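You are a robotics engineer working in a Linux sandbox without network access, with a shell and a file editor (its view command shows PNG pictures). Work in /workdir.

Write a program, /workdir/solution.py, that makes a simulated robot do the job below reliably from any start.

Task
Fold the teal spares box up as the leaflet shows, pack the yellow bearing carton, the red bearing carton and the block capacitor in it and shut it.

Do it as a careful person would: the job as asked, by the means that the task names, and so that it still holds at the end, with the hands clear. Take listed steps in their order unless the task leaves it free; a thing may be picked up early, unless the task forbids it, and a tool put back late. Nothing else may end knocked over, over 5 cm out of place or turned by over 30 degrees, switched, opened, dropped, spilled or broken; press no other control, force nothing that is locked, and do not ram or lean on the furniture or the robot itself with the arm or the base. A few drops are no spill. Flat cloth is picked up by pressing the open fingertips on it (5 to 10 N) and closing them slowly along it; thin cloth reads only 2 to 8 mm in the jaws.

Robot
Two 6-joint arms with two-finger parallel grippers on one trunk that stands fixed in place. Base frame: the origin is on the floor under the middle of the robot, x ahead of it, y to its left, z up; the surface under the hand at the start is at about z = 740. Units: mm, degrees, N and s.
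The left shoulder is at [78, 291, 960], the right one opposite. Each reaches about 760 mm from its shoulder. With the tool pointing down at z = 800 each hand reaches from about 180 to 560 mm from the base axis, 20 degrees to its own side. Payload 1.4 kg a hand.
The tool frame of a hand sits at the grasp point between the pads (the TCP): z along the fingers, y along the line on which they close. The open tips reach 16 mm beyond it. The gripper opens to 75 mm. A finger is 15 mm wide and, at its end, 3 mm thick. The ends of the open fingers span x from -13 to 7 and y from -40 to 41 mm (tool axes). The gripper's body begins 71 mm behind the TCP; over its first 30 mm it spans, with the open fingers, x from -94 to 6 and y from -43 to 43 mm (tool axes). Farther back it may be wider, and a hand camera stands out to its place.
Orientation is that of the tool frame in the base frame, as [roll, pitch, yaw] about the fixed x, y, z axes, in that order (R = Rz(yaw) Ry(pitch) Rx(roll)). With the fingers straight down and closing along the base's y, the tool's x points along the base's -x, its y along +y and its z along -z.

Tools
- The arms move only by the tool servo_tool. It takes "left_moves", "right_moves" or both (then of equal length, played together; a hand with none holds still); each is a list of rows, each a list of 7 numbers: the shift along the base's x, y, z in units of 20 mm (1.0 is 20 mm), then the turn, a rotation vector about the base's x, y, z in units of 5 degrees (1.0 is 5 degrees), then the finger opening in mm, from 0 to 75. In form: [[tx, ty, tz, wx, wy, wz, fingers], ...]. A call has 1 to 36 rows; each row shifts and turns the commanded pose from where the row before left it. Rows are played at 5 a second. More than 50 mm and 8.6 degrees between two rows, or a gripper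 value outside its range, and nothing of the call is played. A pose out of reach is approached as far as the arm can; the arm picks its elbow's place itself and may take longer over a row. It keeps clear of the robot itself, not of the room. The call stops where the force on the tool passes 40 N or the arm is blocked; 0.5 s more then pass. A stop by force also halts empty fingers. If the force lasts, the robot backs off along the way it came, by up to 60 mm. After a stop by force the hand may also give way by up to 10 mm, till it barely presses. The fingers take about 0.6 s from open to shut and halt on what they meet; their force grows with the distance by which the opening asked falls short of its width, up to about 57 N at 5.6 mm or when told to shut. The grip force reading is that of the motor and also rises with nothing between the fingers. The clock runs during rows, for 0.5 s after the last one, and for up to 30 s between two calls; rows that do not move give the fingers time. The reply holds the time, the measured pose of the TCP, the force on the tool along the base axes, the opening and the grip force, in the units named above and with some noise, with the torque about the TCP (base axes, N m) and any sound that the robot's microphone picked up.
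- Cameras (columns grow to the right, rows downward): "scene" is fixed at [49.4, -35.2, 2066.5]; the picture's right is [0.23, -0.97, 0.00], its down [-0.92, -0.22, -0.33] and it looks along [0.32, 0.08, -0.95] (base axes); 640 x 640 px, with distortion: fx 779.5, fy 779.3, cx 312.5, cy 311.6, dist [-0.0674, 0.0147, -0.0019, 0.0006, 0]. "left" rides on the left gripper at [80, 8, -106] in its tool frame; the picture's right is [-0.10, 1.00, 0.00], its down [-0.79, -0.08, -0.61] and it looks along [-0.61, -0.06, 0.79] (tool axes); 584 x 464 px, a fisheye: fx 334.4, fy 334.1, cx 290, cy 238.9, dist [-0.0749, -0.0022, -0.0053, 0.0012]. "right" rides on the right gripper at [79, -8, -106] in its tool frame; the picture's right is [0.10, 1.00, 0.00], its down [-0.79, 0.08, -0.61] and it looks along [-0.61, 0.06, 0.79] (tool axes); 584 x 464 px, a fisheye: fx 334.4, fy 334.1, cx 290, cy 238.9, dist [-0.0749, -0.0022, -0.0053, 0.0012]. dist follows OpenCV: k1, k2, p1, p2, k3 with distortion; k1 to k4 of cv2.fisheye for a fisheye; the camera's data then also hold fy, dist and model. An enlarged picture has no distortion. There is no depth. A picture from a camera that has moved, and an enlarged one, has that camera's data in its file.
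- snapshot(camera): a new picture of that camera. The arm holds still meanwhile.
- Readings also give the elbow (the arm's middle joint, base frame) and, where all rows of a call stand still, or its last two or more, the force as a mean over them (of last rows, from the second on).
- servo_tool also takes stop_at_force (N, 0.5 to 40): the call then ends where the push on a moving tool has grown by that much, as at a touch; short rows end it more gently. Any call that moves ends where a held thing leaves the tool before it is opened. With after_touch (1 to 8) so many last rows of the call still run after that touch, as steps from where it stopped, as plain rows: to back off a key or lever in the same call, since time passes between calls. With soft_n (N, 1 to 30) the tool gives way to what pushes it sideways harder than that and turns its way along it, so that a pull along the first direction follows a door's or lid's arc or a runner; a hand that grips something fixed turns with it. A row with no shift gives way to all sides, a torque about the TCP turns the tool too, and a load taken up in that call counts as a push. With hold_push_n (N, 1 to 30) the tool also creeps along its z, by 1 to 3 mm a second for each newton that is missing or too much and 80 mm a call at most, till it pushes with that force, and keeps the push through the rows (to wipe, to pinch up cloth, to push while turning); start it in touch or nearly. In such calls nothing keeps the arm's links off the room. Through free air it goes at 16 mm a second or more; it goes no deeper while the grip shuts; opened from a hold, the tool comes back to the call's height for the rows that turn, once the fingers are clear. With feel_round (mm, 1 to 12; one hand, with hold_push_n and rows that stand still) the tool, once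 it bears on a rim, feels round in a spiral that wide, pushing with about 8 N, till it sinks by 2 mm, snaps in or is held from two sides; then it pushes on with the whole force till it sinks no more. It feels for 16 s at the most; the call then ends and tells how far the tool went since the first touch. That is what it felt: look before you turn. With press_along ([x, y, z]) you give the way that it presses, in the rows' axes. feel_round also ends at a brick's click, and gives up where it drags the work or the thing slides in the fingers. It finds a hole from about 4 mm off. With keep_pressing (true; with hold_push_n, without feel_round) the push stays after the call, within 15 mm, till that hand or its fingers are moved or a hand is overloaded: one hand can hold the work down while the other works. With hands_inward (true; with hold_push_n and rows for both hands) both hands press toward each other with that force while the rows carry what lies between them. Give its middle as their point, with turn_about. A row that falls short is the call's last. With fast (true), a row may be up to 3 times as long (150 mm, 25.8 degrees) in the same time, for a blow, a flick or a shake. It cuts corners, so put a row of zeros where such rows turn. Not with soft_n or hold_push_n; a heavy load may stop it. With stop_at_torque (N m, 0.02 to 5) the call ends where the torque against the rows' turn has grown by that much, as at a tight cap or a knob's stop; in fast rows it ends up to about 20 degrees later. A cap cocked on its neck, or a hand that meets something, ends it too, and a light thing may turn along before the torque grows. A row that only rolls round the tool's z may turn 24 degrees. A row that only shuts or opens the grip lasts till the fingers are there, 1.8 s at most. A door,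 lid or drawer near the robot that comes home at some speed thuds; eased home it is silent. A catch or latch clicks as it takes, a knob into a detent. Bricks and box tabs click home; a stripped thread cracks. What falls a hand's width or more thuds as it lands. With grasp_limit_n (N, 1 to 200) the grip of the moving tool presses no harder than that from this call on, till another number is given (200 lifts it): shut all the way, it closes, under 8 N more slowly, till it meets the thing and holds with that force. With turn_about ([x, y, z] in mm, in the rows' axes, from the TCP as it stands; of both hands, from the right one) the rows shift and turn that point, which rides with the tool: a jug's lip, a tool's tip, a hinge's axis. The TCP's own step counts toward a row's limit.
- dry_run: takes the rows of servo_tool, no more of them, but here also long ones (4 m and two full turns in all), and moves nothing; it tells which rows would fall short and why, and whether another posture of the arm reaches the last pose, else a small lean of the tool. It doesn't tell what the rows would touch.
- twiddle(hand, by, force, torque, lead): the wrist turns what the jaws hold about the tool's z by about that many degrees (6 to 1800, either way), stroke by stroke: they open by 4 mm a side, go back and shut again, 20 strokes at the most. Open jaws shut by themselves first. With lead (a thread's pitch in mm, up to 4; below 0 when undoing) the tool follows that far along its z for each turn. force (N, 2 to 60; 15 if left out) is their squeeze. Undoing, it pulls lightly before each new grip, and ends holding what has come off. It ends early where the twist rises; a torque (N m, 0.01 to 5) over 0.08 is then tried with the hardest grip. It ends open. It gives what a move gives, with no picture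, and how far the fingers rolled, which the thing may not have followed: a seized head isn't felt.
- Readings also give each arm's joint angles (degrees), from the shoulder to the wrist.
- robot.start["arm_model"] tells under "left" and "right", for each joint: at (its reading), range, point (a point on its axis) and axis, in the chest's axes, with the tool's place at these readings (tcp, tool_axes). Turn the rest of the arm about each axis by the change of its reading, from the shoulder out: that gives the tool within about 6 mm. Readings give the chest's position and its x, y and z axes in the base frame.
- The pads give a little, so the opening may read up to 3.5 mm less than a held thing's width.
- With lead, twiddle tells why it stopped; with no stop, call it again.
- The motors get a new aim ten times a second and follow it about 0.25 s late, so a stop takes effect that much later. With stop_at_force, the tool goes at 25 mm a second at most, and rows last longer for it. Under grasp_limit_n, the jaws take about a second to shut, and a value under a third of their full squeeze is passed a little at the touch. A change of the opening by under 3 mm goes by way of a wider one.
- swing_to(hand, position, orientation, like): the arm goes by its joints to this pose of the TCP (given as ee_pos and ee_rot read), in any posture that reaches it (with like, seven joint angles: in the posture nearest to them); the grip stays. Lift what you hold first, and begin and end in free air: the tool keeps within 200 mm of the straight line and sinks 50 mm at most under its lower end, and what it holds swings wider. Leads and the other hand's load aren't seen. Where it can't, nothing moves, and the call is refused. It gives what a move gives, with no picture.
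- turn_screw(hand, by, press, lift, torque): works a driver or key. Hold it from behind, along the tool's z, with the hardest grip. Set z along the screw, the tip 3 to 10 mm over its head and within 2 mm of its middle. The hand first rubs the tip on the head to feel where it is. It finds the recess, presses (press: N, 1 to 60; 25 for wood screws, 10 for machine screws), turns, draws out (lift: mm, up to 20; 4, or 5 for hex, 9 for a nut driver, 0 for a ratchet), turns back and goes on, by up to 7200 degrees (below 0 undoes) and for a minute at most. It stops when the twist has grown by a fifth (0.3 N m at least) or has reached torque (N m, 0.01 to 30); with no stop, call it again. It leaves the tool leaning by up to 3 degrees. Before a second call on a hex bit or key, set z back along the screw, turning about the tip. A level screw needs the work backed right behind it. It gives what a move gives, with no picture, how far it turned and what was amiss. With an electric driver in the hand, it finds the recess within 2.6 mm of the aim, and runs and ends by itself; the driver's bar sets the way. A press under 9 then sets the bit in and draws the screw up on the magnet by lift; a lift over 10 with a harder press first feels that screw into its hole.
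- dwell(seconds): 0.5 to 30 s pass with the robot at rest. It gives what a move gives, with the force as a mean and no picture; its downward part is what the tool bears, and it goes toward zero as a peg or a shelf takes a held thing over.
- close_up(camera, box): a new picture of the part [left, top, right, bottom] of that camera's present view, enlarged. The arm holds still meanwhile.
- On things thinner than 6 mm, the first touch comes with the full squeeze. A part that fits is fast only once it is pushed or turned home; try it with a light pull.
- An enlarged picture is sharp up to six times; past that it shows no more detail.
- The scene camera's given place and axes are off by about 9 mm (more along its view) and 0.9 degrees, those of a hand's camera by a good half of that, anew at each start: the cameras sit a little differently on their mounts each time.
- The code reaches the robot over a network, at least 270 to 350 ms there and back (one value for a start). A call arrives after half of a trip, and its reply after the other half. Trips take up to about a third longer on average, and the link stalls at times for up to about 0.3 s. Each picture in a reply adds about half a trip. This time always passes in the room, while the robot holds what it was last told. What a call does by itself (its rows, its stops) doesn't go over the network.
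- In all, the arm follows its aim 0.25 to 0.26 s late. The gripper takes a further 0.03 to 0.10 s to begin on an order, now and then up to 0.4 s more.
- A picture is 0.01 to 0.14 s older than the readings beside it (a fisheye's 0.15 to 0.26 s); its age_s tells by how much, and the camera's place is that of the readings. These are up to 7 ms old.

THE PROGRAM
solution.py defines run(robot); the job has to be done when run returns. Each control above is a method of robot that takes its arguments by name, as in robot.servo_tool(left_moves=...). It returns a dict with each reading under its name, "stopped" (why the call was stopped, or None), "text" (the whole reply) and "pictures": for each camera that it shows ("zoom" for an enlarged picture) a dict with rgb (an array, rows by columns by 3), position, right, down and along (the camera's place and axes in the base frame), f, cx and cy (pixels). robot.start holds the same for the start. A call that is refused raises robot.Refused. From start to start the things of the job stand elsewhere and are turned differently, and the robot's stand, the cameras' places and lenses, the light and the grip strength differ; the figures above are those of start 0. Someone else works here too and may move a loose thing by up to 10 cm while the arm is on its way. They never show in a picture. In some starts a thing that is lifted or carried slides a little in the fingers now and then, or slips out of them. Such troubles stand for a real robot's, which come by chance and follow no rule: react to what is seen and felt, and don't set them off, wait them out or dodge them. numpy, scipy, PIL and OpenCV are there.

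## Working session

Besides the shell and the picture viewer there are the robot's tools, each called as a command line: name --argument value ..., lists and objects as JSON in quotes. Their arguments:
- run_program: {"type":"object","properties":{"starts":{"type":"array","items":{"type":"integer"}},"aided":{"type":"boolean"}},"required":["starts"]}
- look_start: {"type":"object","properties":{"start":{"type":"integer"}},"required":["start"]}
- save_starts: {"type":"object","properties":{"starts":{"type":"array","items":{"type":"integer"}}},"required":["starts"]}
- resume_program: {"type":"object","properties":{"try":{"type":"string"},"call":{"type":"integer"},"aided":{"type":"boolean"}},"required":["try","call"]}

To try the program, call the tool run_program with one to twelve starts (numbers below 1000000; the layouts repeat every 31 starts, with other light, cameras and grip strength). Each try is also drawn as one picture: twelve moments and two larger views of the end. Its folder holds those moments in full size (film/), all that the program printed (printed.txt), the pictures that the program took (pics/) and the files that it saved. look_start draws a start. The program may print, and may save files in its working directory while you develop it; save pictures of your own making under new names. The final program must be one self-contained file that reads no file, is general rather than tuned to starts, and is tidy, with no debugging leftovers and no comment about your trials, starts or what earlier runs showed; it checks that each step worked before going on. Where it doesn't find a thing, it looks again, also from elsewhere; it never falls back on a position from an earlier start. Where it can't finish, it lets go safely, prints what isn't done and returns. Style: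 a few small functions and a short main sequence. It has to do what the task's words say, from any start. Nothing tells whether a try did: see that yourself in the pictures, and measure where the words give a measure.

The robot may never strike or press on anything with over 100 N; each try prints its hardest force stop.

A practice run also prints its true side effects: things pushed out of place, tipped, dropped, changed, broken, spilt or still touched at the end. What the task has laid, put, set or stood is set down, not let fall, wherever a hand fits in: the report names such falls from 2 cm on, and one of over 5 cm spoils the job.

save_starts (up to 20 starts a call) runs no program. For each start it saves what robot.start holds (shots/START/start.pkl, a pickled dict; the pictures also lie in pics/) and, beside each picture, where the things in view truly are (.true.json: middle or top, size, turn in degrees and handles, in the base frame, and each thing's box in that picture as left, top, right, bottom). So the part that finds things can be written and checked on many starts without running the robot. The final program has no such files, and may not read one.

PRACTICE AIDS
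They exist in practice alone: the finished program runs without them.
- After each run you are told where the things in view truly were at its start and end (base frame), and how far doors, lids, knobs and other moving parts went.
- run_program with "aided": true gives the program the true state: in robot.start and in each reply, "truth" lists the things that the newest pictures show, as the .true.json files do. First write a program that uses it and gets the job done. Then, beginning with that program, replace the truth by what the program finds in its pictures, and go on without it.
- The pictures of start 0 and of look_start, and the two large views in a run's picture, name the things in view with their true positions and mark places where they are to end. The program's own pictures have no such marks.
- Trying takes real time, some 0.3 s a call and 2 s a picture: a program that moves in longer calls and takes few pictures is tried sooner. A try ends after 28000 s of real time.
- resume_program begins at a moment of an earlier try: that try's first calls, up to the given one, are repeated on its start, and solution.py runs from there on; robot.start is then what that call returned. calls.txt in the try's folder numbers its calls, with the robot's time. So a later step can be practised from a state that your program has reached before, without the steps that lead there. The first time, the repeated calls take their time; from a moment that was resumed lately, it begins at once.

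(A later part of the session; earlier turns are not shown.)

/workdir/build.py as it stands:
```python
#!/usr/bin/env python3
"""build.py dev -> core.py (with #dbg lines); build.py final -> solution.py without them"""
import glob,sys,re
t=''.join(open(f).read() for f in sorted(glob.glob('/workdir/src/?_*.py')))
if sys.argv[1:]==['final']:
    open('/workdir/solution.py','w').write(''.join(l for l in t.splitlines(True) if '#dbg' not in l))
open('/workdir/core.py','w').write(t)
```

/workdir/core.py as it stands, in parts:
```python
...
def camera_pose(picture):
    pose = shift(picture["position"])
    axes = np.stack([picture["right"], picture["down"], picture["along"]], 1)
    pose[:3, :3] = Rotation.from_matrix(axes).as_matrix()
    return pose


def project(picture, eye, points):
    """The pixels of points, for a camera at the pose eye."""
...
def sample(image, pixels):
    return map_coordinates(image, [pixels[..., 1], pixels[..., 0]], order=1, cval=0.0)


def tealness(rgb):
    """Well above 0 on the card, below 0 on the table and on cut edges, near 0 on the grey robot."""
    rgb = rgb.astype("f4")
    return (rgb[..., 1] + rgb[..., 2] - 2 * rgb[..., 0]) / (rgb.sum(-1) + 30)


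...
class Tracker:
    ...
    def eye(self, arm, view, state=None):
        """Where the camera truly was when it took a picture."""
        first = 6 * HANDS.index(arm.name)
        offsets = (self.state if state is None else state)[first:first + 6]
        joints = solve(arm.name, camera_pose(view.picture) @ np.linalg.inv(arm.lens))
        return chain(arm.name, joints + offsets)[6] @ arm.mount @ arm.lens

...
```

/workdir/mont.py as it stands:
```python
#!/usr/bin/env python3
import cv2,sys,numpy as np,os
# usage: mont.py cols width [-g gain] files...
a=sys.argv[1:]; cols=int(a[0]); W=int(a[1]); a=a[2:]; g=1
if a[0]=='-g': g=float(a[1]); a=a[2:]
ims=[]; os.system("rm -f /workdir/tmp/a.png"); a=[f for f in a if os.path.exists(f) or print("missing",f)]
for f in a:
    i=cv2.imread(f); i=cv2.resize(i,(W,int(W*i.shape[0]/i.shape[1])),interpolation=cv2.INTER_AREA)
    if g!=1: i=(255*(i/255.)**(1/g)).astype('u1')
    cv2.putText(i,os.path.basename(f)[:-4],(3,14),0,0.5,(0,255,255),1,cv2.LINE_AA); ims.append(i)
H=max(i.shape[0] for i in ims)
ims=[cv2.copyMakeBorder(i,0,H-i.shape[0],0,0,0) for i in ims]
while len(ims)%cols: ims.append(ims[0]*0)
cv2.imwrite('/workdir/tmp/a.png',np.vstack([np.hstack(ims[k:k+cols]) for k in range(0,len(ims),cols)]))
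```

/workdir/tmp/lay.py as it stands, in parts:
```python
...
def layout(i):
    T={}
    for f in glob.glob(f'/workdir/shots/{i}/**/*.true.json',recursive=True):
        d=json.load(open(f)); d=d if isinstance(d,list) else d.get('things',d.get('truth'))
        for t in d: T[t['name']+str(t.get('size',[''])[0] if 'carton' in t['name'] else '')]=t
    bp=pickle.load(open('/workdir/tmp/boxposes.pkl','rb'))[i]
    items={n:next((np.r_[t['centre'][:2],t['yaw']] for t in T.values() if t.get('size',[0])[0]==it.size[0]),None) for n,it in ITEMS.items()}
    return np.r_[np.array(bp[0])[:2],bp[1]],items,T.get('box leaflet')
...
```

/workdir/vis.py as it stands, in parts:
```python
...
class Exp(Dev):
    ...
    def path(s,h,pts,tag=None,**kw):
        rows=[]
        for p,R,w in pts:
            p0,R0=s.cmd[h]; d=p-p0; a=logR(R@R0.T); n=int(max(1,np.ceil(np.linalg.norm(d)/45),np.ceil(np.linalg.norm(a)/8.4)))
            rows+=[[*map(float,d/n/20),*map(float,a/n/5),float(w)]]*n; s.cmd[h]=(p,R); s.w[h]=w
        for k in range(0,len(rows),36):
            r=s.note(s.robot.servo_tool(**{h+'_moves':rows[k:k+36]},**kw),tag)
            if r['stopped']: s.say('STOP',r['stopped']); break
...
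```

```bash
cd /workdir/runs/052_start164/pics; /workdir/mont.py 3 560 ../film/02_66s.png ../film/04_136s.png 026_left.png 056_left.png 064_left.png 066_left.png 2>&1 | tail -1
```

```text
(no output)
```

View /workdir/tmp/a.png

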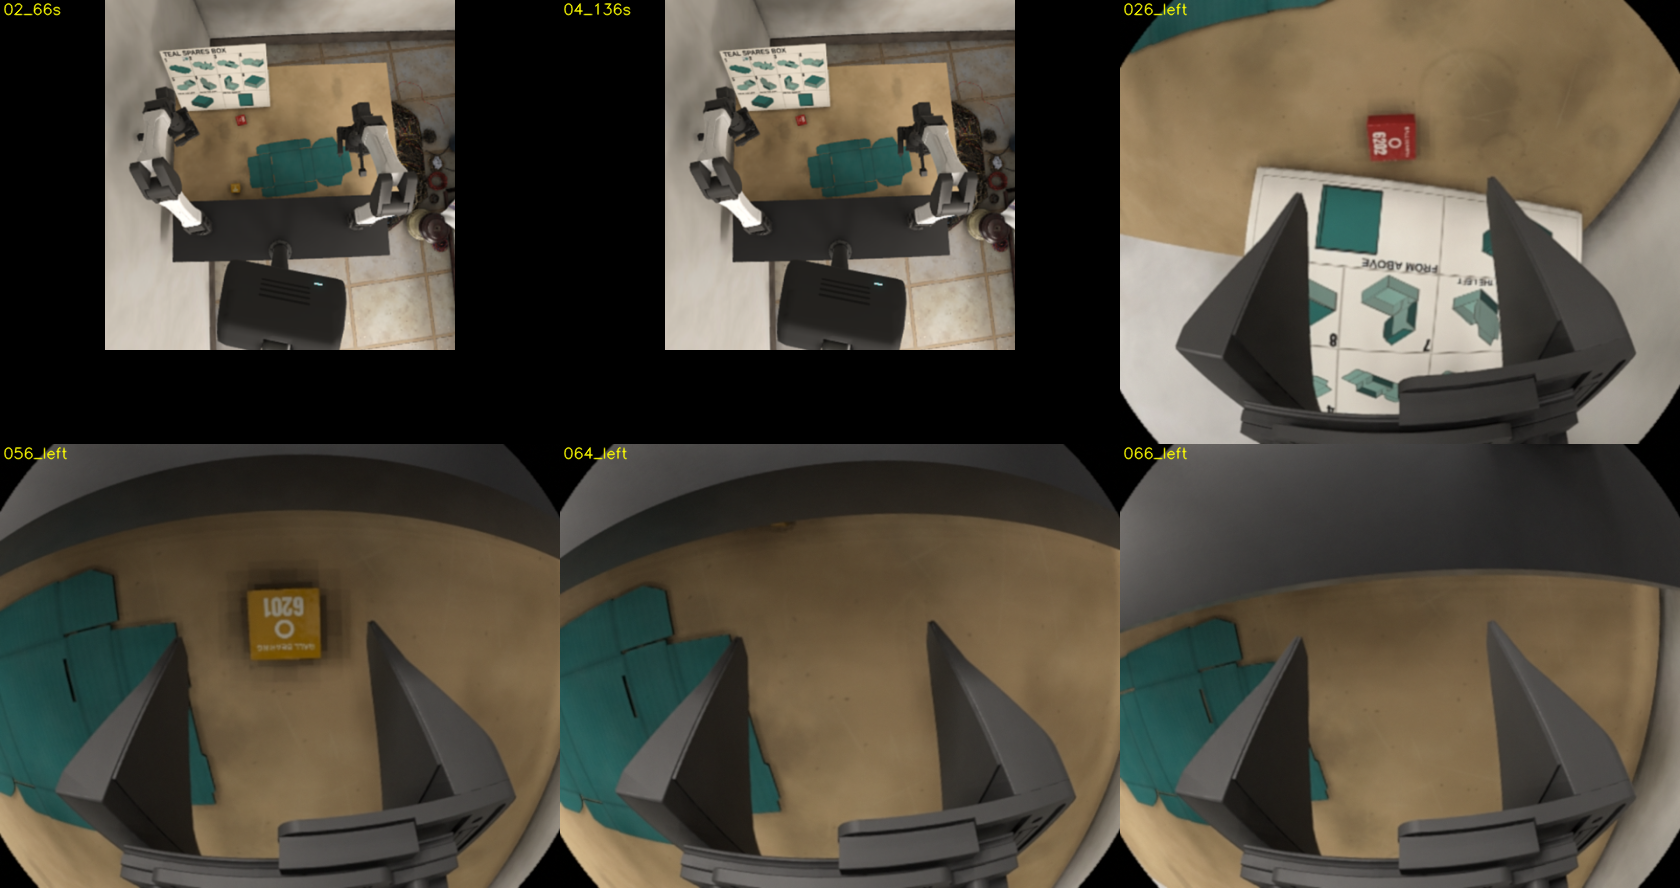

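```bash
cd /workdir; cat src/a_base.py
```

```text
"""Fold the teal spares box, pack two cartons and a capacitor in it and shut it.

Lengths are in mm, angles in degrees, forces in N. A pose is a 4 x 4 matrix; that of a
hand has its origin between the ends of the fingers. The box frame lies on the table
under the middle of the floor panel, with x toward the lid.
"""
from collections import namedtuple
from contextlib import contextmanager, suppress
from itertools import product

import cv2
import numpy as np
from scipy.ndimage import map_coordinates
from scipy.optimize import least_squares
from scipy.spatial.transform import Rotation

TABLE = 740.0
CARD = 2.7
OPEN = 75.0
UP = np.array([0.0, 0.0, 1.0])
HANDS = ("left", "right")


class Trouble(Exception):
    """An attempt did not work."""


class Stuck(Exception):
    """All attempts at a step have failed."""


# ---------------------------------------------------------------- poses

def heading(angle):
    return np.array([np.cos(np.radians(angle)), np.sin(np.radians(angle)), 0.0])


def wrap(angle):
    return (angle + 180.0) % 360.0 - 180.0


def shift(vector):
    pose = np.eye(4)
    pose[:3, 3] = vector
    return pose


def turn(vector, about=(0.0, 0.0, 0.0)):
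    """The pose that turns by a rotation vector about a point."""
    pose = np.eye(4)
    pose[:3, :3] = cv2.Rodrigues(np.radians(np.asarray(vector, float)))[0]
    pose[:3, 3] = about - pose[:3, :3] @ about
    return pose


def turn_between(first, second):
    return Rotation.from_matrix(second[:3, :3] @ first[:3, :3].T).as_rotvec(degrees=True)


def blend(first, second, share):
    pose = turn(share * turn_between(first, second)) @ first
    pose[:3, 3] = first[:3, 3] + share * (second[:3, 3] - first[:3, 3])
    return pose


def carry(pose, points):
    return np.asarray(points, float) @ pose[:3, :3].T + pose[:3, 3]


def on_table(place):
    """The pose of a frame that lies on the table at (x, y, heading)."""
    return shift([place[0], place[1], TABLE]) @ turn(UP * place[2])


def aim(point, camera, pitch=0.0, lean=0.0, toward=0.0):
    """A hand that points down at a point, with its camera on the side of a heading.

    Its top is tipped to the camera's side by pitch, then to the heading toward by lean.
    """
    upright = turn(UP * camera) @ np.diag([1.0, -1.0, -1.0, 1.0])
    return shift(point) @ turn(heading(toward + 90) * lean) @ turn(heading(camera + 90) * pitch) @ upright


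# ---------------------------------------------------------------- arms

SHOULDERS = {"left": np.array([60.0, 300.0, 960.0]), "right": np.array([60.0, -300.0, 960.0])}
JOINT_AXES = np.eye(3)[[2, 1, 1, 1, 0, 2]]
LINKS = np.array([[20, 0, 0], [0, 0, 264], [0, 0, 252.2], [0, 0, 74], [0, 0, 0], [43.8, 0, 182.5]])
JOINT_RANGE = np.array([[-110, 110], [-85, 115], [20, 155], [-73, 100], [-85, 85], [-117, 117]])
STIFFNESS = np.radians([80e3, 80e3, 80e3, 12e3, 12e3, 12e3])  # N mm per degree
FRICTION = np.array([0.12, 0.35, 0.28, 0.34, 0.24, 0.18])  # how far a moving joint trails its command
FLEX = 0.065  # the share of a joint's give that its reading misses
TCP = shift([0, 0, -16])
# Balls (link, x, y, z, radius) that cover the forearm, the wrist, the hand and its camera.
BALLS = np.array([[3, 0, 0, -180, 34], [3, 0, 0, -110, 30], [3, 0, 0, -40, 36], [3, 10, 0, 14, 46], [4, 0, 0, -9, 32],
                  [4, -68, 0, -3, 35], [6, -44, 0, -170, 31], [6, -44, 0, -125, 31], [6, -13, 0, -57, 20], [6, 0, 0, -10, 11],
                  [6, -89, 60, -87, 8], [6, -89, -60, -87, 8], [6, -80, 0, -95, 18], [6, -10, 42, -95, 10],
                  [6, -10, -42, -95, 10], [6, 38, 0, -135, 8], [6, 87, 0, -133, 15]])

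# A way point of a hand: its pose, its opening, and the force and torque (N mm) that it exerts.
Way = namedtuple("Way", "pose width push", defaults=[np.zeros(6)])


def chain(hand, joints):
    """The poses of the shoulder and of the six links, the last being the hand; joints may be an array of postures."""
    poses = [np.broadcast_to(shift(SHOULDERS[hand]), (*joints.shape[:-1], 4, 4))]
    for axis, link, angles in zip(JOINT_AXES, LINKS, np.moveaxis(np.radians(joints), -1, 0)):
        skew = np.pad(np.cross(np.eye(3), axis), (0, 1))
        turned = np.eye(4) + np.multiply.outer(np.sin(angles), skew) + np.multiply.outer(1 - np.cos(angles), skew @ skew)
        poses.append(poses[-1] @ turned @ shift(link))
    return np.stack(poses, -3)


def solve(hand, pose, bent=0):
    """The joint angles for a pose of the hand, or an array of poses; the elbow stays bent by so much."""
    axes = pose[..., :3, :3]
    wrist = pose[..., :3, 3] - axes @ LINKS[5] - SHOULDERS[hand]
    swing = np.arctan2(wrist[..., 1], wrist[..., 0])
    outward = np.stack([np.cos(swing), np.sin(swing), 0 * swing], -1)
    fingers = axes[..., 2]
    pitch = np.arctan2(-(fingers * outward).sum(-1), -fingers[..., 2])
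    tilt = -np.arcsin((fingers * np.cross(UP, outward)).sum(-1))
    unrolled = UP * np.sin(pitch)[..., None] - outward * np.cos(pitch)[..., None]
    roll = np.arctan2(-(unrolled * axes[..., 1]).sum(-1), (unrolled * axes[..., 0]).sum(-1))
    upper, fore, link = LINKS[1:4, 2]
    out = np.hypot(wrist[..., 0], wrist[..., 1]) - LINKS[0, 0] + link * np.sin(pitch)
    high = wrist[..., 2] + link * np.cos(pitch)
    elbow = np.arccos(np.clip((out ** 2 + high ** 2 - upper ** 2 - fore ** 2) / (2 * upper * fore), -1, heading(bent)[0]))
    lift = np.arctan2(out, high) - np.arctan2(fore * np.sin(elbow), upper + fore * np.cos(elbow))
    return np.degrees(np.stack([swing, lift, elbow, np.pi + pitch - lift - elbow, tilt, roll], -1))


def joint_margins(hand, poses):
    """By how many degrees the tightest joint stays within its range at each pose, and less where the arm is too short."""
    joints = solve(hand, np.asarray(poses))
    short = np.linalg.norm((chain(hand, joints)[..., 6, :, :] - poses)[..., :3, 3], axis=-1)
    return np.minimum(joints - JOINT_RANGE[:, 0], JOINT_RANGE[:, 1] - joints).min(-1) - short / 2


def balls(hand, joints):
    poses = np.take(chain(hand, joints), BALLS[:, 0], -3)
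    return np.einsum("...kij,kj->...ki", poses[..., :3, :3], BALLS[:, 1:4]) + poses[..., :3, 3]


def clearance(left, right):
    """How far the arms are apart in each pair of postures."""
    apart = np.linalg.norm(balls("left", left)[..., None, :] - balls("right", right)[..., None, :, :], axis=-1)
    return (apart - BALLS[:, 4:] - BALLS[:, 4]).min((-2, -1))


def give(hand, joints, push):
    """By how much the soft joints give way when the hand pushes."""
    poses = chain(hand, joints)
    axes = np.einsum("...kij,kj->...ki", poses[..., :6, :3, :3], JOINT_AXES)
    levers = np.cross(axes, poses[..., 6:, :3, 3] - poses[..., :6, :3, 3])
    return np.einsum("...kj,...j->...k", np.concatenate([levers, axes], -1), push) / STIFFNESS


class Arm:
    """One soft arm: what it reads, what it was told and how both differ from the truth."""

    def __init__(self, name, start):
        self.name = name
        self.offsets = np.zeros(6)
        self.slack = np.zeros(6)
        self.read(start)
        self.lens = np.linalg.inv(self.read_pose) @ camera_pose(start["pictures"][name])
        self.mount = np.eye(4)
        self.restart()

    def read(self, reply):
        angles = Rotation.from_euler("xyz", reply[self.name + "_ee_rot"], degrees=True)
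        tcp = shift(reply[self.name + "_ee_pos"]) @ turn(angles.as_rotvec(degrees=True))
        self.read_pose = tcp @ np.linalg.inv(TCP)
        self.joints = solve(self.name, self.read_pose)
        self.width = np.clip(reply[self.name + "_width"], 0, OPEN)

    def restart(self):
        """After a stop the robot commands about the pose that it measured."""
        self.command = self.read_pose @ TCP
        self.wanted, self.flex = self.joints, 0.0
        self.way = Way(self.pose, self.width)
        self.adrift = True

    @property
    def pose(self):
        return chain(self.name, self.joints + self.offsets - self.flex)[6]

    def rows(self, way):
        """The rows that take the hand to a way point and make it push with its force."""
        joints = solve(self.name, way.pose, 17)
        wanted = joints - self.offsets
        self.slack = np.clip(self.slack + (wanted - self.wanted) / 0.3, -1, 1)
        deflection = give(self.name, joints, way.push)
        deep = chain(self.name, joints + deflection)[6] @ TCP
        excess = max(np.linalg.norm((deep - way.pose @ TCP)[:3, 3]) / 108, np.linalg.norm(turn_between(way.pose, deep)) / 18, 1)
        command = chain(self.name, wanted + FRICTION * self.slack + deflection / excess)[6] @ TCP
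        step = np.r_[(command - self.command)[:3, 3] / 20, turn_between(self.command, command) / 5]
        count = int(max(np.linalg.norm(step[:3]) / 2.45, np.linalg.norm(step[3:]) / 1.7)) + 1
        self.command, self.wanted, self.way, self.flex = command, wanted, way, FLEX * deflection / excess
        return [[*map(float, step / count), float(way.width)]] * count


def steps_between(first, second, step):
    """How many rows it takes between two way points, at step mm a row and with a gentle change of force."""
    return int(max(np.linalg.norm((second.pose - first.pose)[:3, 3]) / step,
                   np.linalg.norm(turn_between(first.pose, second.pose)) / 7,
                   np.linalg.norm((second.push - first.push)[:3]) / 5) - 1e-6) + 1


def between(first, second, count):
    return [Way(blend(first.pose, second.pose, share), second.width, first.push + share * (second.push - first.push))
            for share in np.arange(1, count + 1) / count]


def line(first, second, step):
    return between(first, second, steps_between(first, second, step))


# ---------------------------------------------------------------- cameras

def camera_pose(picture):
    pose = shift(picture["position"])
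    axes = np.stack([picture["right"], picture["down"], picture["along"]], 1)
    pose[:3, :3] = Rotation.from_matrix(axes).as_matrix()
    return pose


def project(picture, eye, points):
    """The pixels of points, for a camera at the pose eye."""
    x, y, z = np.moveaxis((points - eye[:3, 3]) @ eye[:3, :3], -1, 0)
    if picture.get("model") == "fisheye":
        radius = np.hypot(x, y) + 1e-9
        angle = np.minimum(np.arctan2(radius, z), 1.3)
        gain = angle * np.polyval([*picture["dist"][::-1], 1], angle ** 2) / radius
    else:
        k1, k2 = picture.get("dist", (0, 0))[:2]
        gain = np.polyval([k2, k1, 1], (x ** 2 + y ** 2) / z ** 2) / z
    return np.stack([picture["cx"] + picture["f"] * gain * x,
                     picture["cy"] + picture.get("fy", picture["f"]) * gain * y], -1)


def sample(image, pixels):
    return map_coordinates(image, [pixels[..., 1], pixels[..., 0]], order=1, cval=0.0)


def tealness(rgb):
    """Well above 0 on the card, below 0 on the table and on cut edges, near 0 on the grey robot."""
    rgb = rgb.astype("f4")
    return (rgb[..., 1] + rgb[..., 2] - 2 * rgb[..., 0]) / (rgb.sum(-1) + 30)


FINGER_ENDS = np.array([[5.3, -38.9, -0.3], [5.3, 38.9, -0.3]])


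def find_finger_end(picture, near):
    """The pixel of the tip of a grey finger that is seen against the card, or None."""
    size, scale = 180, picture["f"] / 668
    to_picture = np.array([[scale, 0, near[0] - scale * size / 2], [0, scale, near[1] - scale * size / 2]])
    patch = cv2.warpAffine(cv2.GaussianBlur(picture["rgb"].astype("f4"), (0, 0), 0.7), to_picture, (size, size),
                           flags=cv2.INTER_CUBIC | cv2.WARP_INVERSE_MAP, borderMode=cv2.BORDER_REPLICATE)
    grey = (np.ptp(patch, axis=-1) < 0.2 * (patch.max(-1) + 15)).astype("u1")
    labels = cv2.connectedComponents(cv2.morphologyEx(grey, cv2.MORPH_OPEN, np.ones((3, 3), "u1")))[1]
    if not labels[-1].any():
        return None
    finger = labels == np.bincount(labels[-1][labels[-1] > 0]).argmax()
    row = np.argmax(finger.any(1))
    column = int(np.nonzero(finger[row])[0].mean())
    if not (14 <= row <= size - 25 and 14 < column < size - 14) or finger[row + 12].sum() > 30:
        return None
    behind = np.median(patch[row - 12:row - 7, column - 6:column + 7], (0, 1))
    own = np.median(patch[row + 8:row + 14][finger[row + 8:row + 14]], 0)
    hue = behind - behind.mean()
    share = (patch[row - 8:row + 12, column - 12:column + 13] - own) @ hue / (hue @ (behind - own))
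    tip = cv2.resize(share, None, fx=4, fy=4, interpolation=cv2.INTER_CUBIC) < 0.5
    top = np.argmax(tip.sum(1) >= 24)
    if tip[top].sum() < 24:
        return None
    return to_picture @ [column - 12.375 + np.nonzero(tip[top:top + 24])[1].mean() / 4, row - 8.5 + top / 4, 1]


def fit_mount(picture, lens, ends):
    """How a hand's camera is off its given place, from the pixels at which it sees the ends of the open fingers."""
    def mount(error):
        return shift(error[:3]) @ turn(error[3:], lens[:3, 3])

    def misfit(error):
        pixels = project(picture, mount(error) @ lens, FINGER_ENDS) - ends
        return np.r_[pixels.ravel() * 1000 / picture["f"], error[:3] / 5, error[3:] / 0.4]

    return mount(least_squares(misfit, np.zeros(6)).x)
```

```bash
cd /workdir; cat src/c_cell.py
```

```text
# ---------------------------------------------------------------- moving and looking

CRUISE = TABLE + 85
LEAFLET = (570, -30)  # the hands keep out of the table's far left part beyond this corner, where the leaflet stands
HOMES = {"left": Way(aim((330, 290, CRUISE + 60), 180), OPEN), "right": Way(aim((330, -290, CRUISE + 60), 180), OPEN)}


def other_hand(hand):
    return HANDS[hand == "left"]


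def leaflet_gap(points, free=0.0):
    """How far points are from where the leaflet may stand; up to x = free it is known not to."""
    return np.maximum(max(free, LEAFLET[0]) + 0.3 * (points[..., 2] - TABLE) - points[..., 0], LEAFLET[1] - points[..., 1])


def trunk_gap(points):
    """How far the balls of an arm stay from the robot's chest and shoulders."""
    x, y, z = np.moveaxis(points, -1, 0)
    gaps = np.minimum(np.maximum(x - 165, z - 868), np.maximum(np.hypot(x - 60, np.abs(y) - 300) - 66, z - 1050))
    return (gaps - BALLS[:, 4]).min(-1)


def comfort(hand, poses, free=0.0):
    """How far, in about mm, an arm stays from its joints' limits, the trunk, the wall and the leaflet at each pose."""
    points = balls(hand, solve(hand, np.asarray(poses)))
    gaps = np.minimum(550 - points[..., 1], leaflet_gap(points, free)) - BALLS[:, 4]
    return np.min([2 * joint_margins(hand, poses), trunk_gap(points), gaps.min(-1)], 0)


def route(hand, start, end, height):
    """Way points from one free pose to another; where they lie apart, above a height and round the leaflet."""
    if np.linalg.norm((end.pose - start.pose)[:2, 3]) < 12 and np.linalg.norm(turn_between(start.pose, end.pose)) < 12:
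        return line(start, end, 25)
    first, last = (shift(UP * max(height - way.pose[2, 3], 0)) @ way.pose for way in (start, end))
    joints = solve(hand, np.array([first, last]), 17)
    count = int(max(np.linalg.norm((last - first)[:3, 3]) / 40, np.linalg.norm(np.ptp(joints, axis=0)[3:]) / 8)) + 1
    ways = [Way(first, start.width)]
    for share in np.arange(1, count + 1) / count:
        pose = chain(hand, joints[0] + share * (joints[1] - joints[0]))[6]
        x, y, z = blend(first, last, share)[:3, 3]
        pose[:3, 3] = x if share == 1 else min(x, LEAFLET[0] - 55 + 1.5 * max(LEAFLET[1] - 30 - y, 0)), y, z
        ways.append(Way(pose, end.width))
    return line(start, ways[0], 25) + ways[1:] + line(ways[-1], end, 20)


def side_by_side(routes):
    """The way points of the hands as pairs; a hand that is done waits."""
    length = max(map(len, routes.values()))
    return [{hand: ways[min(step, len(ways) - 1)] for hand, ways in routes.items()} for step in range(length)]


class Cell:
    """The robot and what it knows of the box."""

    def __init__(self, robot):
        self.robot = robot
        self.arms = {hand: Arm(hand, robot.start) for hand in HANDS}
        self.gains = {camera: colour_gains(picture) for camera, picture in robot.start["pictures"].items()}
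        self.box = Tracker(self.arms)
        self.cruise = dict.fromkeys(HANDS, CRUISE)
        self.shunned = set()
        self.holder = None
        self.carrier = None
        self.items = {}
        self.clicks = 0
        self.trouble = None

    def play(self, routes, grip=200):
        """Play the hands' way points together."""
        rows = {hand: [] for hand in routes}
        for ways in side_by_side(routes):
            parts = {hand: self.arms[hand].rows(way) for hand, way in ways.items()}
            for hand, part in parts.items():
                rows[hand] += part + [[0] * 6 + part[0][6:]] * (max(map(len, parts.values())) - len(part))
        for first in range(0, max(map(len, rows.values())), 36):
            moves = {hand + "_moves": part[first:first + 36] for hand, part in rows.items()}
            reply = self.robot.servo_tool(**moves, grasp_limit_n=grip)
            for arm in self.arms.values():
                arm.read(reply)
            self.robot.played(self, routes, first + 36 >= max(map(len, rows.values())))  #dbg
            self.clicks += reply["text"].count("click")
            if reply["stopped"]:
                for arm in self.arms.values():
                    arm.restart()
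                raise Trouble("a move was stopped: " + reply["stopped"])
            if "hand out of reach" in reply["text"]:
                for arm in self.arms.values():
                    if np.linalg.norm((arm.way.pose - arm.pose)[:3, 3]) > 15:
                        arm.restart()
                    arm.adrift = True
                self.robot.say(reply["text"][reply["text"].index("hand out of reach") - 30:][:200])  #dbg
                raise Trouble("a hand could not get where it should")

    def move(self, plans, step=6.0, wait=0, grip=200):
        """Move hands in step through way points, by so many mm a row; a holding hand leans against the other's push."""
        if self.holder and self.holder not in plans:
            hold, (ways,) = self.arms[self.holder].way, plans.values()
            plans = {**plans, self.holder: [hold._replace(push=np.r_[-way.push[:2] / 2, hold.push[2:]]) for way in ways]}
        routes = {hand: [self.arms[hand].way] for hand in plans}
        for goals in side_by_side(plans):
            count = max(steps_between(routes[hand][-1], goal, step) for hand, goal in goals.items())
            for hand, goal in goals.items():
                routes[hand] += between(routes[hand][-1], goal, count)
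        self.play({hand: ways[1:] + ways[-1:] * wait for hand, ways in routes.items()}, grip)

    def settle(self, arm):
        """In free air, make the robot's command a known one again by naming it outright."""
        arm.restart()
        angles = Rotation.from_matrix(arm.command[:3, :3]).as_euler("xyz", degrees=True)
        with suppress(self.robot.Refused):
            arm.read(self.robot.swing_to(hand=arm.name, position=arm.command[:3, 3].tolist(), orientation=angles.tolist()))
            arm.adrift = False

    def room(self, stages):
        """The routes for stages of goals, and how near the arms come to each other on them."""
        now = {hand: arm.way for hand, arm in self.arms.items()}
        plans, passed = [], []
        for goals in stages:
            plans.append({hand: route(hand, now[hand], goal, self.cruise[hand]) for hand, goal in goals.items()})
            for ways in side_by_side(plans[-1]):
                now.update(ways)
                joints = np.array([solve(hand, now[hand].pose) for hand in HANDS])
                passed += [joints, joints - [arm.offsets for arm in self.arms.values()]]
        return clearance(*np.moveaxis(passed, 1, 0)).min(), plans

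    def travel(self, **goals):
        """Take free hands to poses in free air, together or in turn, as keeps the arms apart."""
        for hand in goals:
            if self.arms[hand].adrift:
                self.settle(self.arms[hand])
        turns = [{hand: goal} for hand, goal in goals.items()]
        choices = [[goals], turns, turns[::-1]]
        if len(goals) == 2:
            choices += [[{hand: HOMES[hand]}] + order for hand, order in zip(goals, (turns[::-1], turns))]
        options = []
        for stages in choices:
            options.append(self.room(stages))
            if options[-1][0] > 22:
                break
        for routes in max(options, key=lambda option: option[0])[1]:
            self.play({hand: ways + ways[-1:] for hand, ways in routes.items()})

    def send(self, hand, goal):
        """Take one hand to a pose and the other out of its way."""
        self.travel(**{hand: goal, other_hand(hand): HOMES[other_hand(hand)]})

    def picture(self, camera):
        reply = self.robot.snapshot(camera=camera)
        self.clicks += reply["text"].count("click")
        return View(balanced(reply["pictures"][camera], self.gains[camera]))

    def first_views(self):
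        return {camera: View(balanced(picture, self.gains[camera])) for camera, picture in self.robot.start["pictures"].items()}

    def look(self, hand):
        """Bring the box's shape up to date from a hand's camera."""
        view = self.picture(hand)
        self.robot.looking(self, hand, view)  #dbg
        self.box.update(self.arms[hand], view)
        self.robot.looked(self, hand)  #dbg

    def sight(self, hand):
        """The box's frame as a hand finds it now; it has to be about where it was expected."""
        expected = self.box.place
        self.look(hand)
        if np.linalg.norm((self.box.place - expected) * [1, 1, 2.6]) > 40:
            raise Trouble("the box is not where it was")
        return self.box.frame


def way_in(frame, pose, width, force=(0, 0, 0), finger=0.0):
    """A way point from a pose and force in a frame, both meant for a point so far along the jaws."""
    pose, force = frame @ pose, frame[:3, :3] @ force
    return Way(pose @ shift([0, -finger, 0]), width, np.r_[force, np.cross(pose[:3, 1] * finger, force)])


def overlooking(hand, point):
    """The way point of an open hand at a point, with its camera toward its shoulder."""
    x, y, _ = SHOULDERS[hand] - point
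    return Way(aim(point, np.degrees(np.arctan2(y, x)), np.interp(np.hypot(x, y), [420, 600], [0, 28])), OPEN)


def shifted(way, vector):
    return Way(shift(vector) @ way.pose, way.width)


def raised(way, height):
    return shifted(way, UP * height)


def press_down(cell, goals):
    """Lower hands gently on to what lies under them and build up their push."""
    cell.move({hand: [raised(way, 9)] for hand, way in goals.items()}, step=16)
    cell.move({hand: [raised(way, 0), way._replace(push=way.push / 6), way] for hand, way in goals.items()}, step=3.5)


def let_go(cell, hands, height):
    """Ease the hands' push off where they stand, and lift them."""
    plans, cell.holder = {}, None
    for hand in hands:
        arm = cell.arms[hand]
        eased = raised(arm.way, 0)
        eased.pose[:2, 3] = arm.pose[:2, 3]
        plans[hand] = [eased, raised(eased, 6), raised(eased, height)]
    cell.move(plans, step=18)


def lifting_off(arm, height):
    eased = Way(arm.pose, min(arm.width + 12, OPEN))
    return [eased._replace(width=arm.way.width), eased, eased, raised(eased, max(height - eased.pose[2, 3], 0))]


def withdraw(cell):
    """Set down what a hand still carries, let go of whatever the hands touch, and lift them straight up."""
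    carrier, cell.carrier, cell.holder = cell.arms.get(cell.carrier), None, None
    if carrier and carrier.width > 20:
        with suppress(Trouble):
            cell.move({carrier.name: [raised(Way(carrier.pose, 0), TABLE + 2 - carrier.pose[2, 3])]}, wait=2, grip=30)
    for hands in (HANDS, HANDS[:1], HANDS[1:], HANDS):
        with suppress(Trouble):
            cell.move({hand: lifting_off(cell.arms[hand], cell.cruise[hand]) for hand in hands}, step=10)
            if hands == HANDS:
                return


@contextmanager
def recovering(cell):
    """Go on after something that fails, with both hands withdrawn."""
    try:
        yield
    except Trouble as trouble:
        cell.robot.say("TROUBLE", trouble, getattr(cell.box, "last", ""))  #dbg
        cell.robot.film()  #dbg
        cell.trouble = trouble
        withdraw(cell)


def persist(cell, action, check, tries=4):
    """Repeat an action till a check shows that it has worked."""
    for _ in range(tries):
        cell.trouble = Trouble("it did not come out as it should")
        with recovering(cell):
            action()
        with recovering(cell):
            if check():
                return
        cell.robot.say("AGAIN") if tries < 10 else 0  #dbg
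    raise Stuck(cell.trouble)


def look_down(cell, hand):
    cell.send(hand, overlooking(hand, carry(cell.box.frame, (-20, 0, 215))))
    cell.look(hand)


def survey(cell, hand):
    """Look at the box from where a hand is, or else from high above it with either hand."""
    with suppress(Trouble):
        return cell.look(hand)
    cell.robot.say("SURVEY", cell.box.last)  #dbg
    with suppress(Trouble):
        return look_down(cell, hand)
    return look_down(cell, other_hand(hand))


def sweep(cell, hand, ways, stride):
    """Lead a hand along an arc, a stride ahead of where it has got to, and push harder when it falls behind."""
    def progress():
        return np.argmin([np.linalg.norm((way.pose - cell.arms[hand].pose)[:3, 3]) for way in ways])

    last, done, effort = len(ways) - 1, progress(), 1.0
    for _ in range(last // stride + 12):
        target = min(done + stride, last)
        middle = ways[(done + target + 1) // 2]
        push = middle.push * min(effort, 22 / np.linalg.norm(middle.push[:3]))
        cell.move({hand: [middle._replace(push=push), ways[target]._replace(push=push)]}, step=9)
        done = progress()
        cell.robot.say("   sweep", target, done, effort)  #dbg
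        if done > target + 70:
            raise Trouble("a finger slipped off a panel")
        if done >= last - 3 or (done >= last - 7 and effort > 1.15):
            return
        effort = np.clip(effort + (target - done - 1) / (3 * stride), 0.8, 2.6)
    raise Trouble("a panel would not bend far enough")


def learn_mount(cell, hand):
    """Learn a camera's place on its hand from the fingers, seen alike against two parts of the blank."""
    arm, seen = cell.arms[hand], []
    for spot in ((0, 0), (12, 12), (-12, -12), (-30, 0), (30, 0), (0, 25), (0, -25), (170, 0), (190, 0)):
        with recovering(cell):
            cell.send(hand, overlooking(hand, carry(cell.box.frame, (*spot, 55))))
        zoom = balanced(cell.robot.close_up(camera=hand, box=[130, 95, 460, 390])["pictures"]["zoom"], cell.gains[hand])
        ends = [find_finger_end(zoom, pixel) for pixel in project(zoom, arm.lens, FINGER_ENDS)]
        cell.robot.say("ends", hand, ends)  #dbg
        if any(end is None for end in ends):
            view = cell.picture(hand)
            cell.box.expect_place(search_box([(view, cell.box.eye(arm, view))], cell.box.shape, np.arange(-180, 180, 4)))
            continue
        for earlier in seen:
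            if np.abs(earlier - ends).max() < 1.3:
                arm.mount = fit_mount(zoom, arm.lens, (earlier + ends) / 2)
                return
        seen.append(np.array(ends))
    raise Trouble("the fingers were not seen against the blank")


def find_box(cell):
    """Find the flat blank in the first pictures, then with each hand from near by."""
    views = [(view, camera_pose(view.picture)) for view in cell.first_views().values()]
    cell.box.expect_place(search_box(views, cell.box.shape, np.arange(-180, 180, 4)))
    for hand in HANDS:
        learn_mount(cell, hand)
        survey(cell, hand)


# ---------------------------------------------------------------- sliding the blank

PRESS_SPOTS = [(0, 0), (-45, 0), (-150, 0), (-150, 45), (-150, -45), (95, 0), (170, 0), (225, 0),
               (0, 100), (0, -100), (-95, 100), (-95, -100), (92, 100), (92, -100)]
TABLE_NEAR = 280


def swept_by(path):
    """The points of the table that the flat blank covers along a path."""
    points = np.r_[RIM_POINTS[::2], np.pad(PRESS_SPOTS, ((0, 0), (0, 1)))]
    return np.concatenate([carry(on_table(place), points) for place in path])


def slide_path(start, goal):
    """Places from a start to a goal, in a bow that keeps the lid's end from swinging out toward the leaflet."""
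    goal = np.r_[goal[:2], start[2] + wrap(goal[2] - start[2])]
    straight = np.linspace(start, goal, int(np.linalg.norm((goal - start) * [1, 1, 2.6]) / 10) + 2)
    bow = np.outer(np.sin(np.linspace(0, np.pi, len(straight))), [-0.55, -0.83, 0])
    known = swept_by([start, goal])[:, :2] + 6
    for depth in range(0, 200, 10):
        path = straight + depth * bow
        points = swept_by(path[::2])
        if (points[leaflet_gap(points) < 0, None, :2] < known).all(-1).any(-1).all() or path[:, 0].min() < 290:
            break
    return path


def pressing(hand, path, spot, force=14.0):
    """The poses and pushes of a hand that takes a spot of the blank along a path, leaning back where it is far."""
    track = np.array([carry(on_table(place), (*spot, CARD)) for place in path])
    reach, ahead = SHOULDERS[hand] - track, np.gradient(track, axis=0)
    leans = np.interp(np.hypot(reach[:, 0], reach[:, 1]), [400, 520], [0, 14])
    poses = [aim(point, 180, 0, lean, np.degrees(np.arctan2(y, x))) for point, lean, (x, y, _) in zip(track, leans, reach)]
    pushes = force * (0.62 * ahead / (np.linalg.norm(ahead, axis=1)[:, None] + 1e-9) - UP)
    return np.array(poses), np.pad(pushes, ((0, 0), (0, 3)))


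def postures(arm, path, spot):
    """Along a path: whether a hand can press on a spot, and its commanded joints when lifted, in touch and pushing."""
    poses, pushes = pressing(arm.name, path, spot)
    lifted, joints = shift(UP * (CRUISE - TABLE)) @ poses, solve(arm.name, poses)
    commands = np.array([solve(arm.name, lifted, 17), joints, joints + give(arm.name, joints, pushes)]) - arm.offsets
    usable = (joint_margins(arm.name, poses) > 10) & (joint_margins(arm.name, lifted) > -4) & (poses[:, 0, 3] > TABLE_NEAR)
    return usable & (trunk_gap(balls(arm.name, commands)).min(0) > 8), commands


def plan_stroke(cell, path):
    """How far along a path two hands can take the blank at best, and by which spots; those that have failed come last."""
    lefts, rights = ({spot: postures(arm, path, spot) for spot in PRESS_SPOTS} for arm in cell.arms.values())
    options = []
    for (left, (left_can, left_joints)), (right, (right_can, right_joints)) in product(lefts.items(), rights.items()):
        span = np.linalg.norm(np.subtract(left, right))
        if span > 165 and left_can[0] and right_can[0]:
            count = np.argmin(np.r_[left_can & right_can & (clearance(left_joints, right_joints).min(0) > 18), False])
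            if count > 1 and clearance(left_joints[:2, None, 0], right_joints[:2, 0]).min() > 14:
                failed = len(cell.shunned & {*zip(HANDS, (left, right))})
                options.append((-failed, count, min(span, 300) - abs(left[1]) - abs(right[1]), left, right))
    if not options:
        raise Trouble("the blank cannot be reached with both hands")
    _, count, _, *spots = max(options)
    return count, dict(zip(HANDS, spots))


def slide(cell, goal):
    """Take the flat blank one stroke toward a place by pressing on it with both hands."""
    start = cell.box.place
    path = slide_path(start, goal + [0, 0, np.clip(0.2 * wrap(goal[2] - start[2]), -8, 8)])
    count, spots = plan_stroke(cell, path)
    cell.shunned.update(spots.items())
    cell.robot.say("slide", start, path[count - 1], count, len(path), *spots.values())  #dbg
    cell.travel(**{hand: Way(shift(UP * 40) @ pressing(hand, path, spot)[0][0], 0) for hand, spot in spots.items()})
    landing, stroke = {}, {}
    for hand, spot in spots.items():
        cell.sight(hand)
        poses, pushes = pressing(hand, path[:count] + np.linspace(cell.box.place - start, [0, 0, 0], count), spot)
        landing[hand] = Way(poses[0], 0, pushes[0] * [0, 0, 1, 0, 0, 0])
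        stroke[hand] = [Way(pose, 0, push) for pose, push in zip(poses, pushes)]
        stroke[hand] += stroke[hand][-1:] + [landing[hand]._replace(pose=poses[-1])]
    press_down(cell, landing)
    cell.box.expect_place(path[count - 1])
    cell.move(stroke, step=8)
    cell.shunned.clear()
    let_go(cell, HANDS, 40)
```

```bash
cd /workdir; ./build.py >/dev/null; cat > tmp/slab.py <<'E'
import sys,json; sys.path.insert(0,'/workdir')
from core import *
from PIL import Image
D='/workdir/runs/052_start164/pics/'
def load(n):
    p=json.load(open(D+n+'.json')); p['rgb']=np.array(Image.open(D+n+'.png').convert('RGB')); return p
for n in ['056_left','064_left','066_left','021_left','031_left','051_left','046_left','008_left','000_left']:
    p=load(n); eye=camera_pose(p)
    # ground-plane profile along x at y=230
    xs=np.arange(60,260,1.0)
    out=[]
    for y in (240,):
        px=project(p,eye,np.c_[xs,xs*0+y,xs*0+740])
        t=sample(tealness(p['rgb']),px)
        i=np.argmax(t<-0.15)
        out.append((xs[i],px[i].round()))
    print(n,eye[:3,3].round(),out)
E
python3 tmp/slab.py; cat runs/052_start164/pics/056_left.json | head -c 600; cd runs/052_start164/pics; /workdir/mont.py 3 560 071_left.png 081_left.png 096_left.png 101_left.png 091_left.png 075_left.png
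```

```text
056_left [194. 196. 954.] [(np.float64(131.0), array([373.,  71.]))]
064_left [191. 200. 953.] [(np.float64(132.0), array([360.,  72.]))]
066_left [ 164.  230. 1003.] [(np.float64(147.0), array([318., 138.]))]
021_left [ 249.  292. 1025.] [(np.float64(214.0), array([226.,   1.]))]
031_left [ 197.  214. 1037.] [(np.float64(131.0), array([319.,  11.]))]
051_left [ 390.  471. 1024.] [(np.float64(88.0), array([ 10., 165.]))]
046_left [ 424.  423. 1002.] [(np.float64(234.0), array([20., 37.]))]
008_left [266.  11. 912.] [(np.float64(60.0), array([ 211., -122.]))]
000_left [ 188.   58. 1059.] [(np.float64(144.0), array([466.,   1.]))]
{"position": [193.5, 196.5, 954.0], "right": [0.016, 0.9983, -0.0559], "down": [0.9723, -0.0026, 0.2338], "along": [0.2333, -0.0581, -0.9707], "f": 334.4, "cx": 290.0, "cy": 238.9, "fy": 334.1, "dist": [-0.0749, -0.0022, -0.0053, 0.0012], "model": "fisheye", "age_s": 0.186}
```

View /workdir/tmp/a.png

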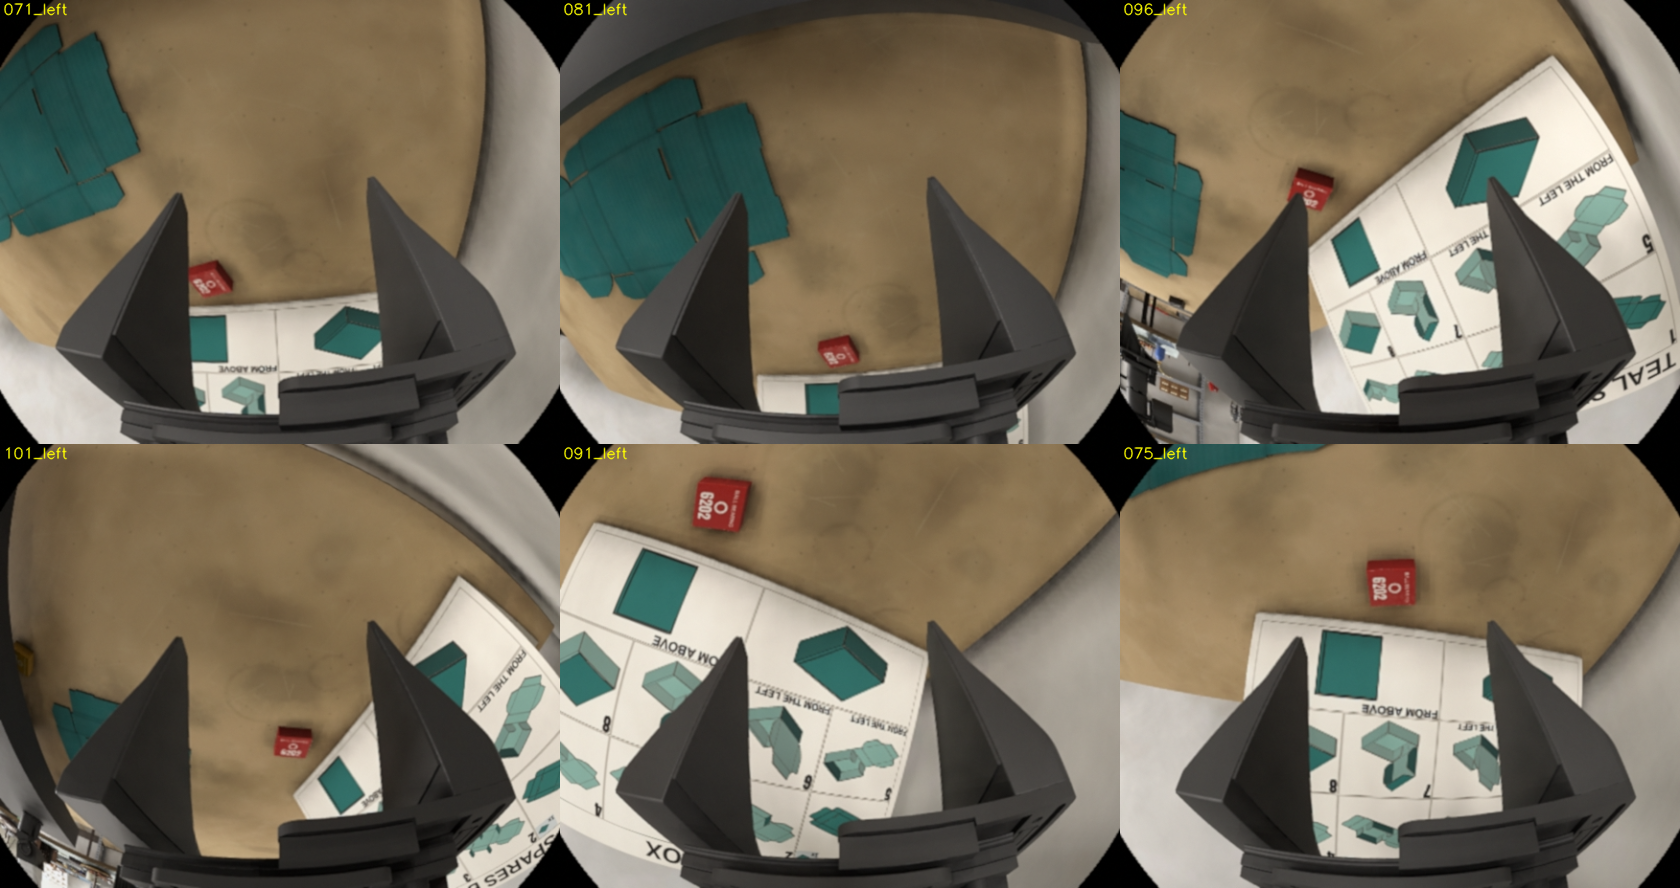

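```bash
cd /workdir/tmp; cat lay.py; python3 -c "
from lay import *
import numpy as np
for i in range(31):
    b,it=layout(i)
    print(i,np.round(b).astype(int),{k[:3]:tuple(int(x) for x in v[:2]) for k,v in it.items()})
"; cd ..; cat sum.py; grep -v "servo_tool$\|snapshot$\|close_up$\|dwell$" runs/052_start16[016]/calls.txt runs/052_start173/calls.txt
```

```text
import sys,pickle,json,glob; sys.path.insert(0,'/workdir')
from core import *
def layout(i):
    T={}
    for f in glob.glob(f'/workdir/shots/{i}/**/*.true.json',recursive=True):
        d=json.load(open(f)); d=d if isinstance(d,list) else d.get('things',d.get('truth'))
        for t in d: T[t['name']+str(t.get('size',[''])[0] if 'carton' in t['name'] else '')]=t
    bp=pickle.load(open('/workdir/tmp/boxposes.pkl','rb'))[i]
    items={n:next((np.r_[t['centre'][:2],t['yaw']] for t in T.values() if t.get('size',[0])[0]==it.size[0]),None) for n,it in ITEMS.items()}
    return np.r_[np.array(bp[0])[:2],bp[1]],items,T.get('box leaflet')
if __name__=='__main__':
    np.set_printoptions(precision=0,suppress=True,linewidth=200)
    for i in range(31):
        b,it,l=layout(i); print(i,b,*it.values(),l and (l['centre'],l['yaw'],l['size']))
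#!/usr/bin/env python3
import sys,glob,re
for d in sorted(glob.glob(f'runs/{sys.argv[1]}_start*')):
    o=[]
    try: L=open(d+'/out.txt').read().splitlines()
    except: continue
    for i,l in enumerate(L):
        w=l.split()
        if '=====' in l: o.append(''.join(x[0] for x in w[-1].split('_'))+'@'+w[0])
        elif re.search('TROUBLE|GAVE|SURVEY|ALL DONE|AGAIN',l): o.append('<'+w[0]+' '+re.sub(r'TROUBLE |a move was stopped: |\(\d+, \d+, \[.*','',' '.join(w[2:]))[:55]+'>')
        elif 'EXC' in l: o.append('EXC '+' '.join(L[-5:])[-330:])
    print(d[5:],' '.join(o))
runs/052_start160/calls.txt:1 1.5 s swing_to
runs/052_start160/calls.txt:2 2.5 s swing_to
runs/052_start160/calls.txt:285 627.7 s swing_to
runs/052_start160/calls.txt:286 628.8 s swing_to
runs/052_start161/calls.txt:1 1.4 s swing_to
runs/052_start161/calls.txt:2 2.4 s swing_to
runs/052_start161/calls.txt:94 183.7 s swing_to
runs/052_start161/calls.txt:95 184.7 s swing_to
runs/052_start166/calls.txt:1 1.4 s swing_to
runs/052_start166/calls.txt:2 2.4 s swing_to
runs/052_start166/calls.txt:273 613.2 s swing_to
runs/052_start166/calls.txt:274 614.3 s swing_to
runs/052_start173/calls.txt:1 1.5 s swing_to
runs/052_start173/calls.txt:2 2.6 s swing_to
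runs/052_start173/calls.txt:46 88.7 s swing_to
runs/052_start173/calls.txt:47 89.8 s swing_toTraceback (most recent call last):
  File "<string>", line 5, in <module>
    b,it=layout(i)
    ^^^^
ValueError: too many values to unpack (expected 2)
```

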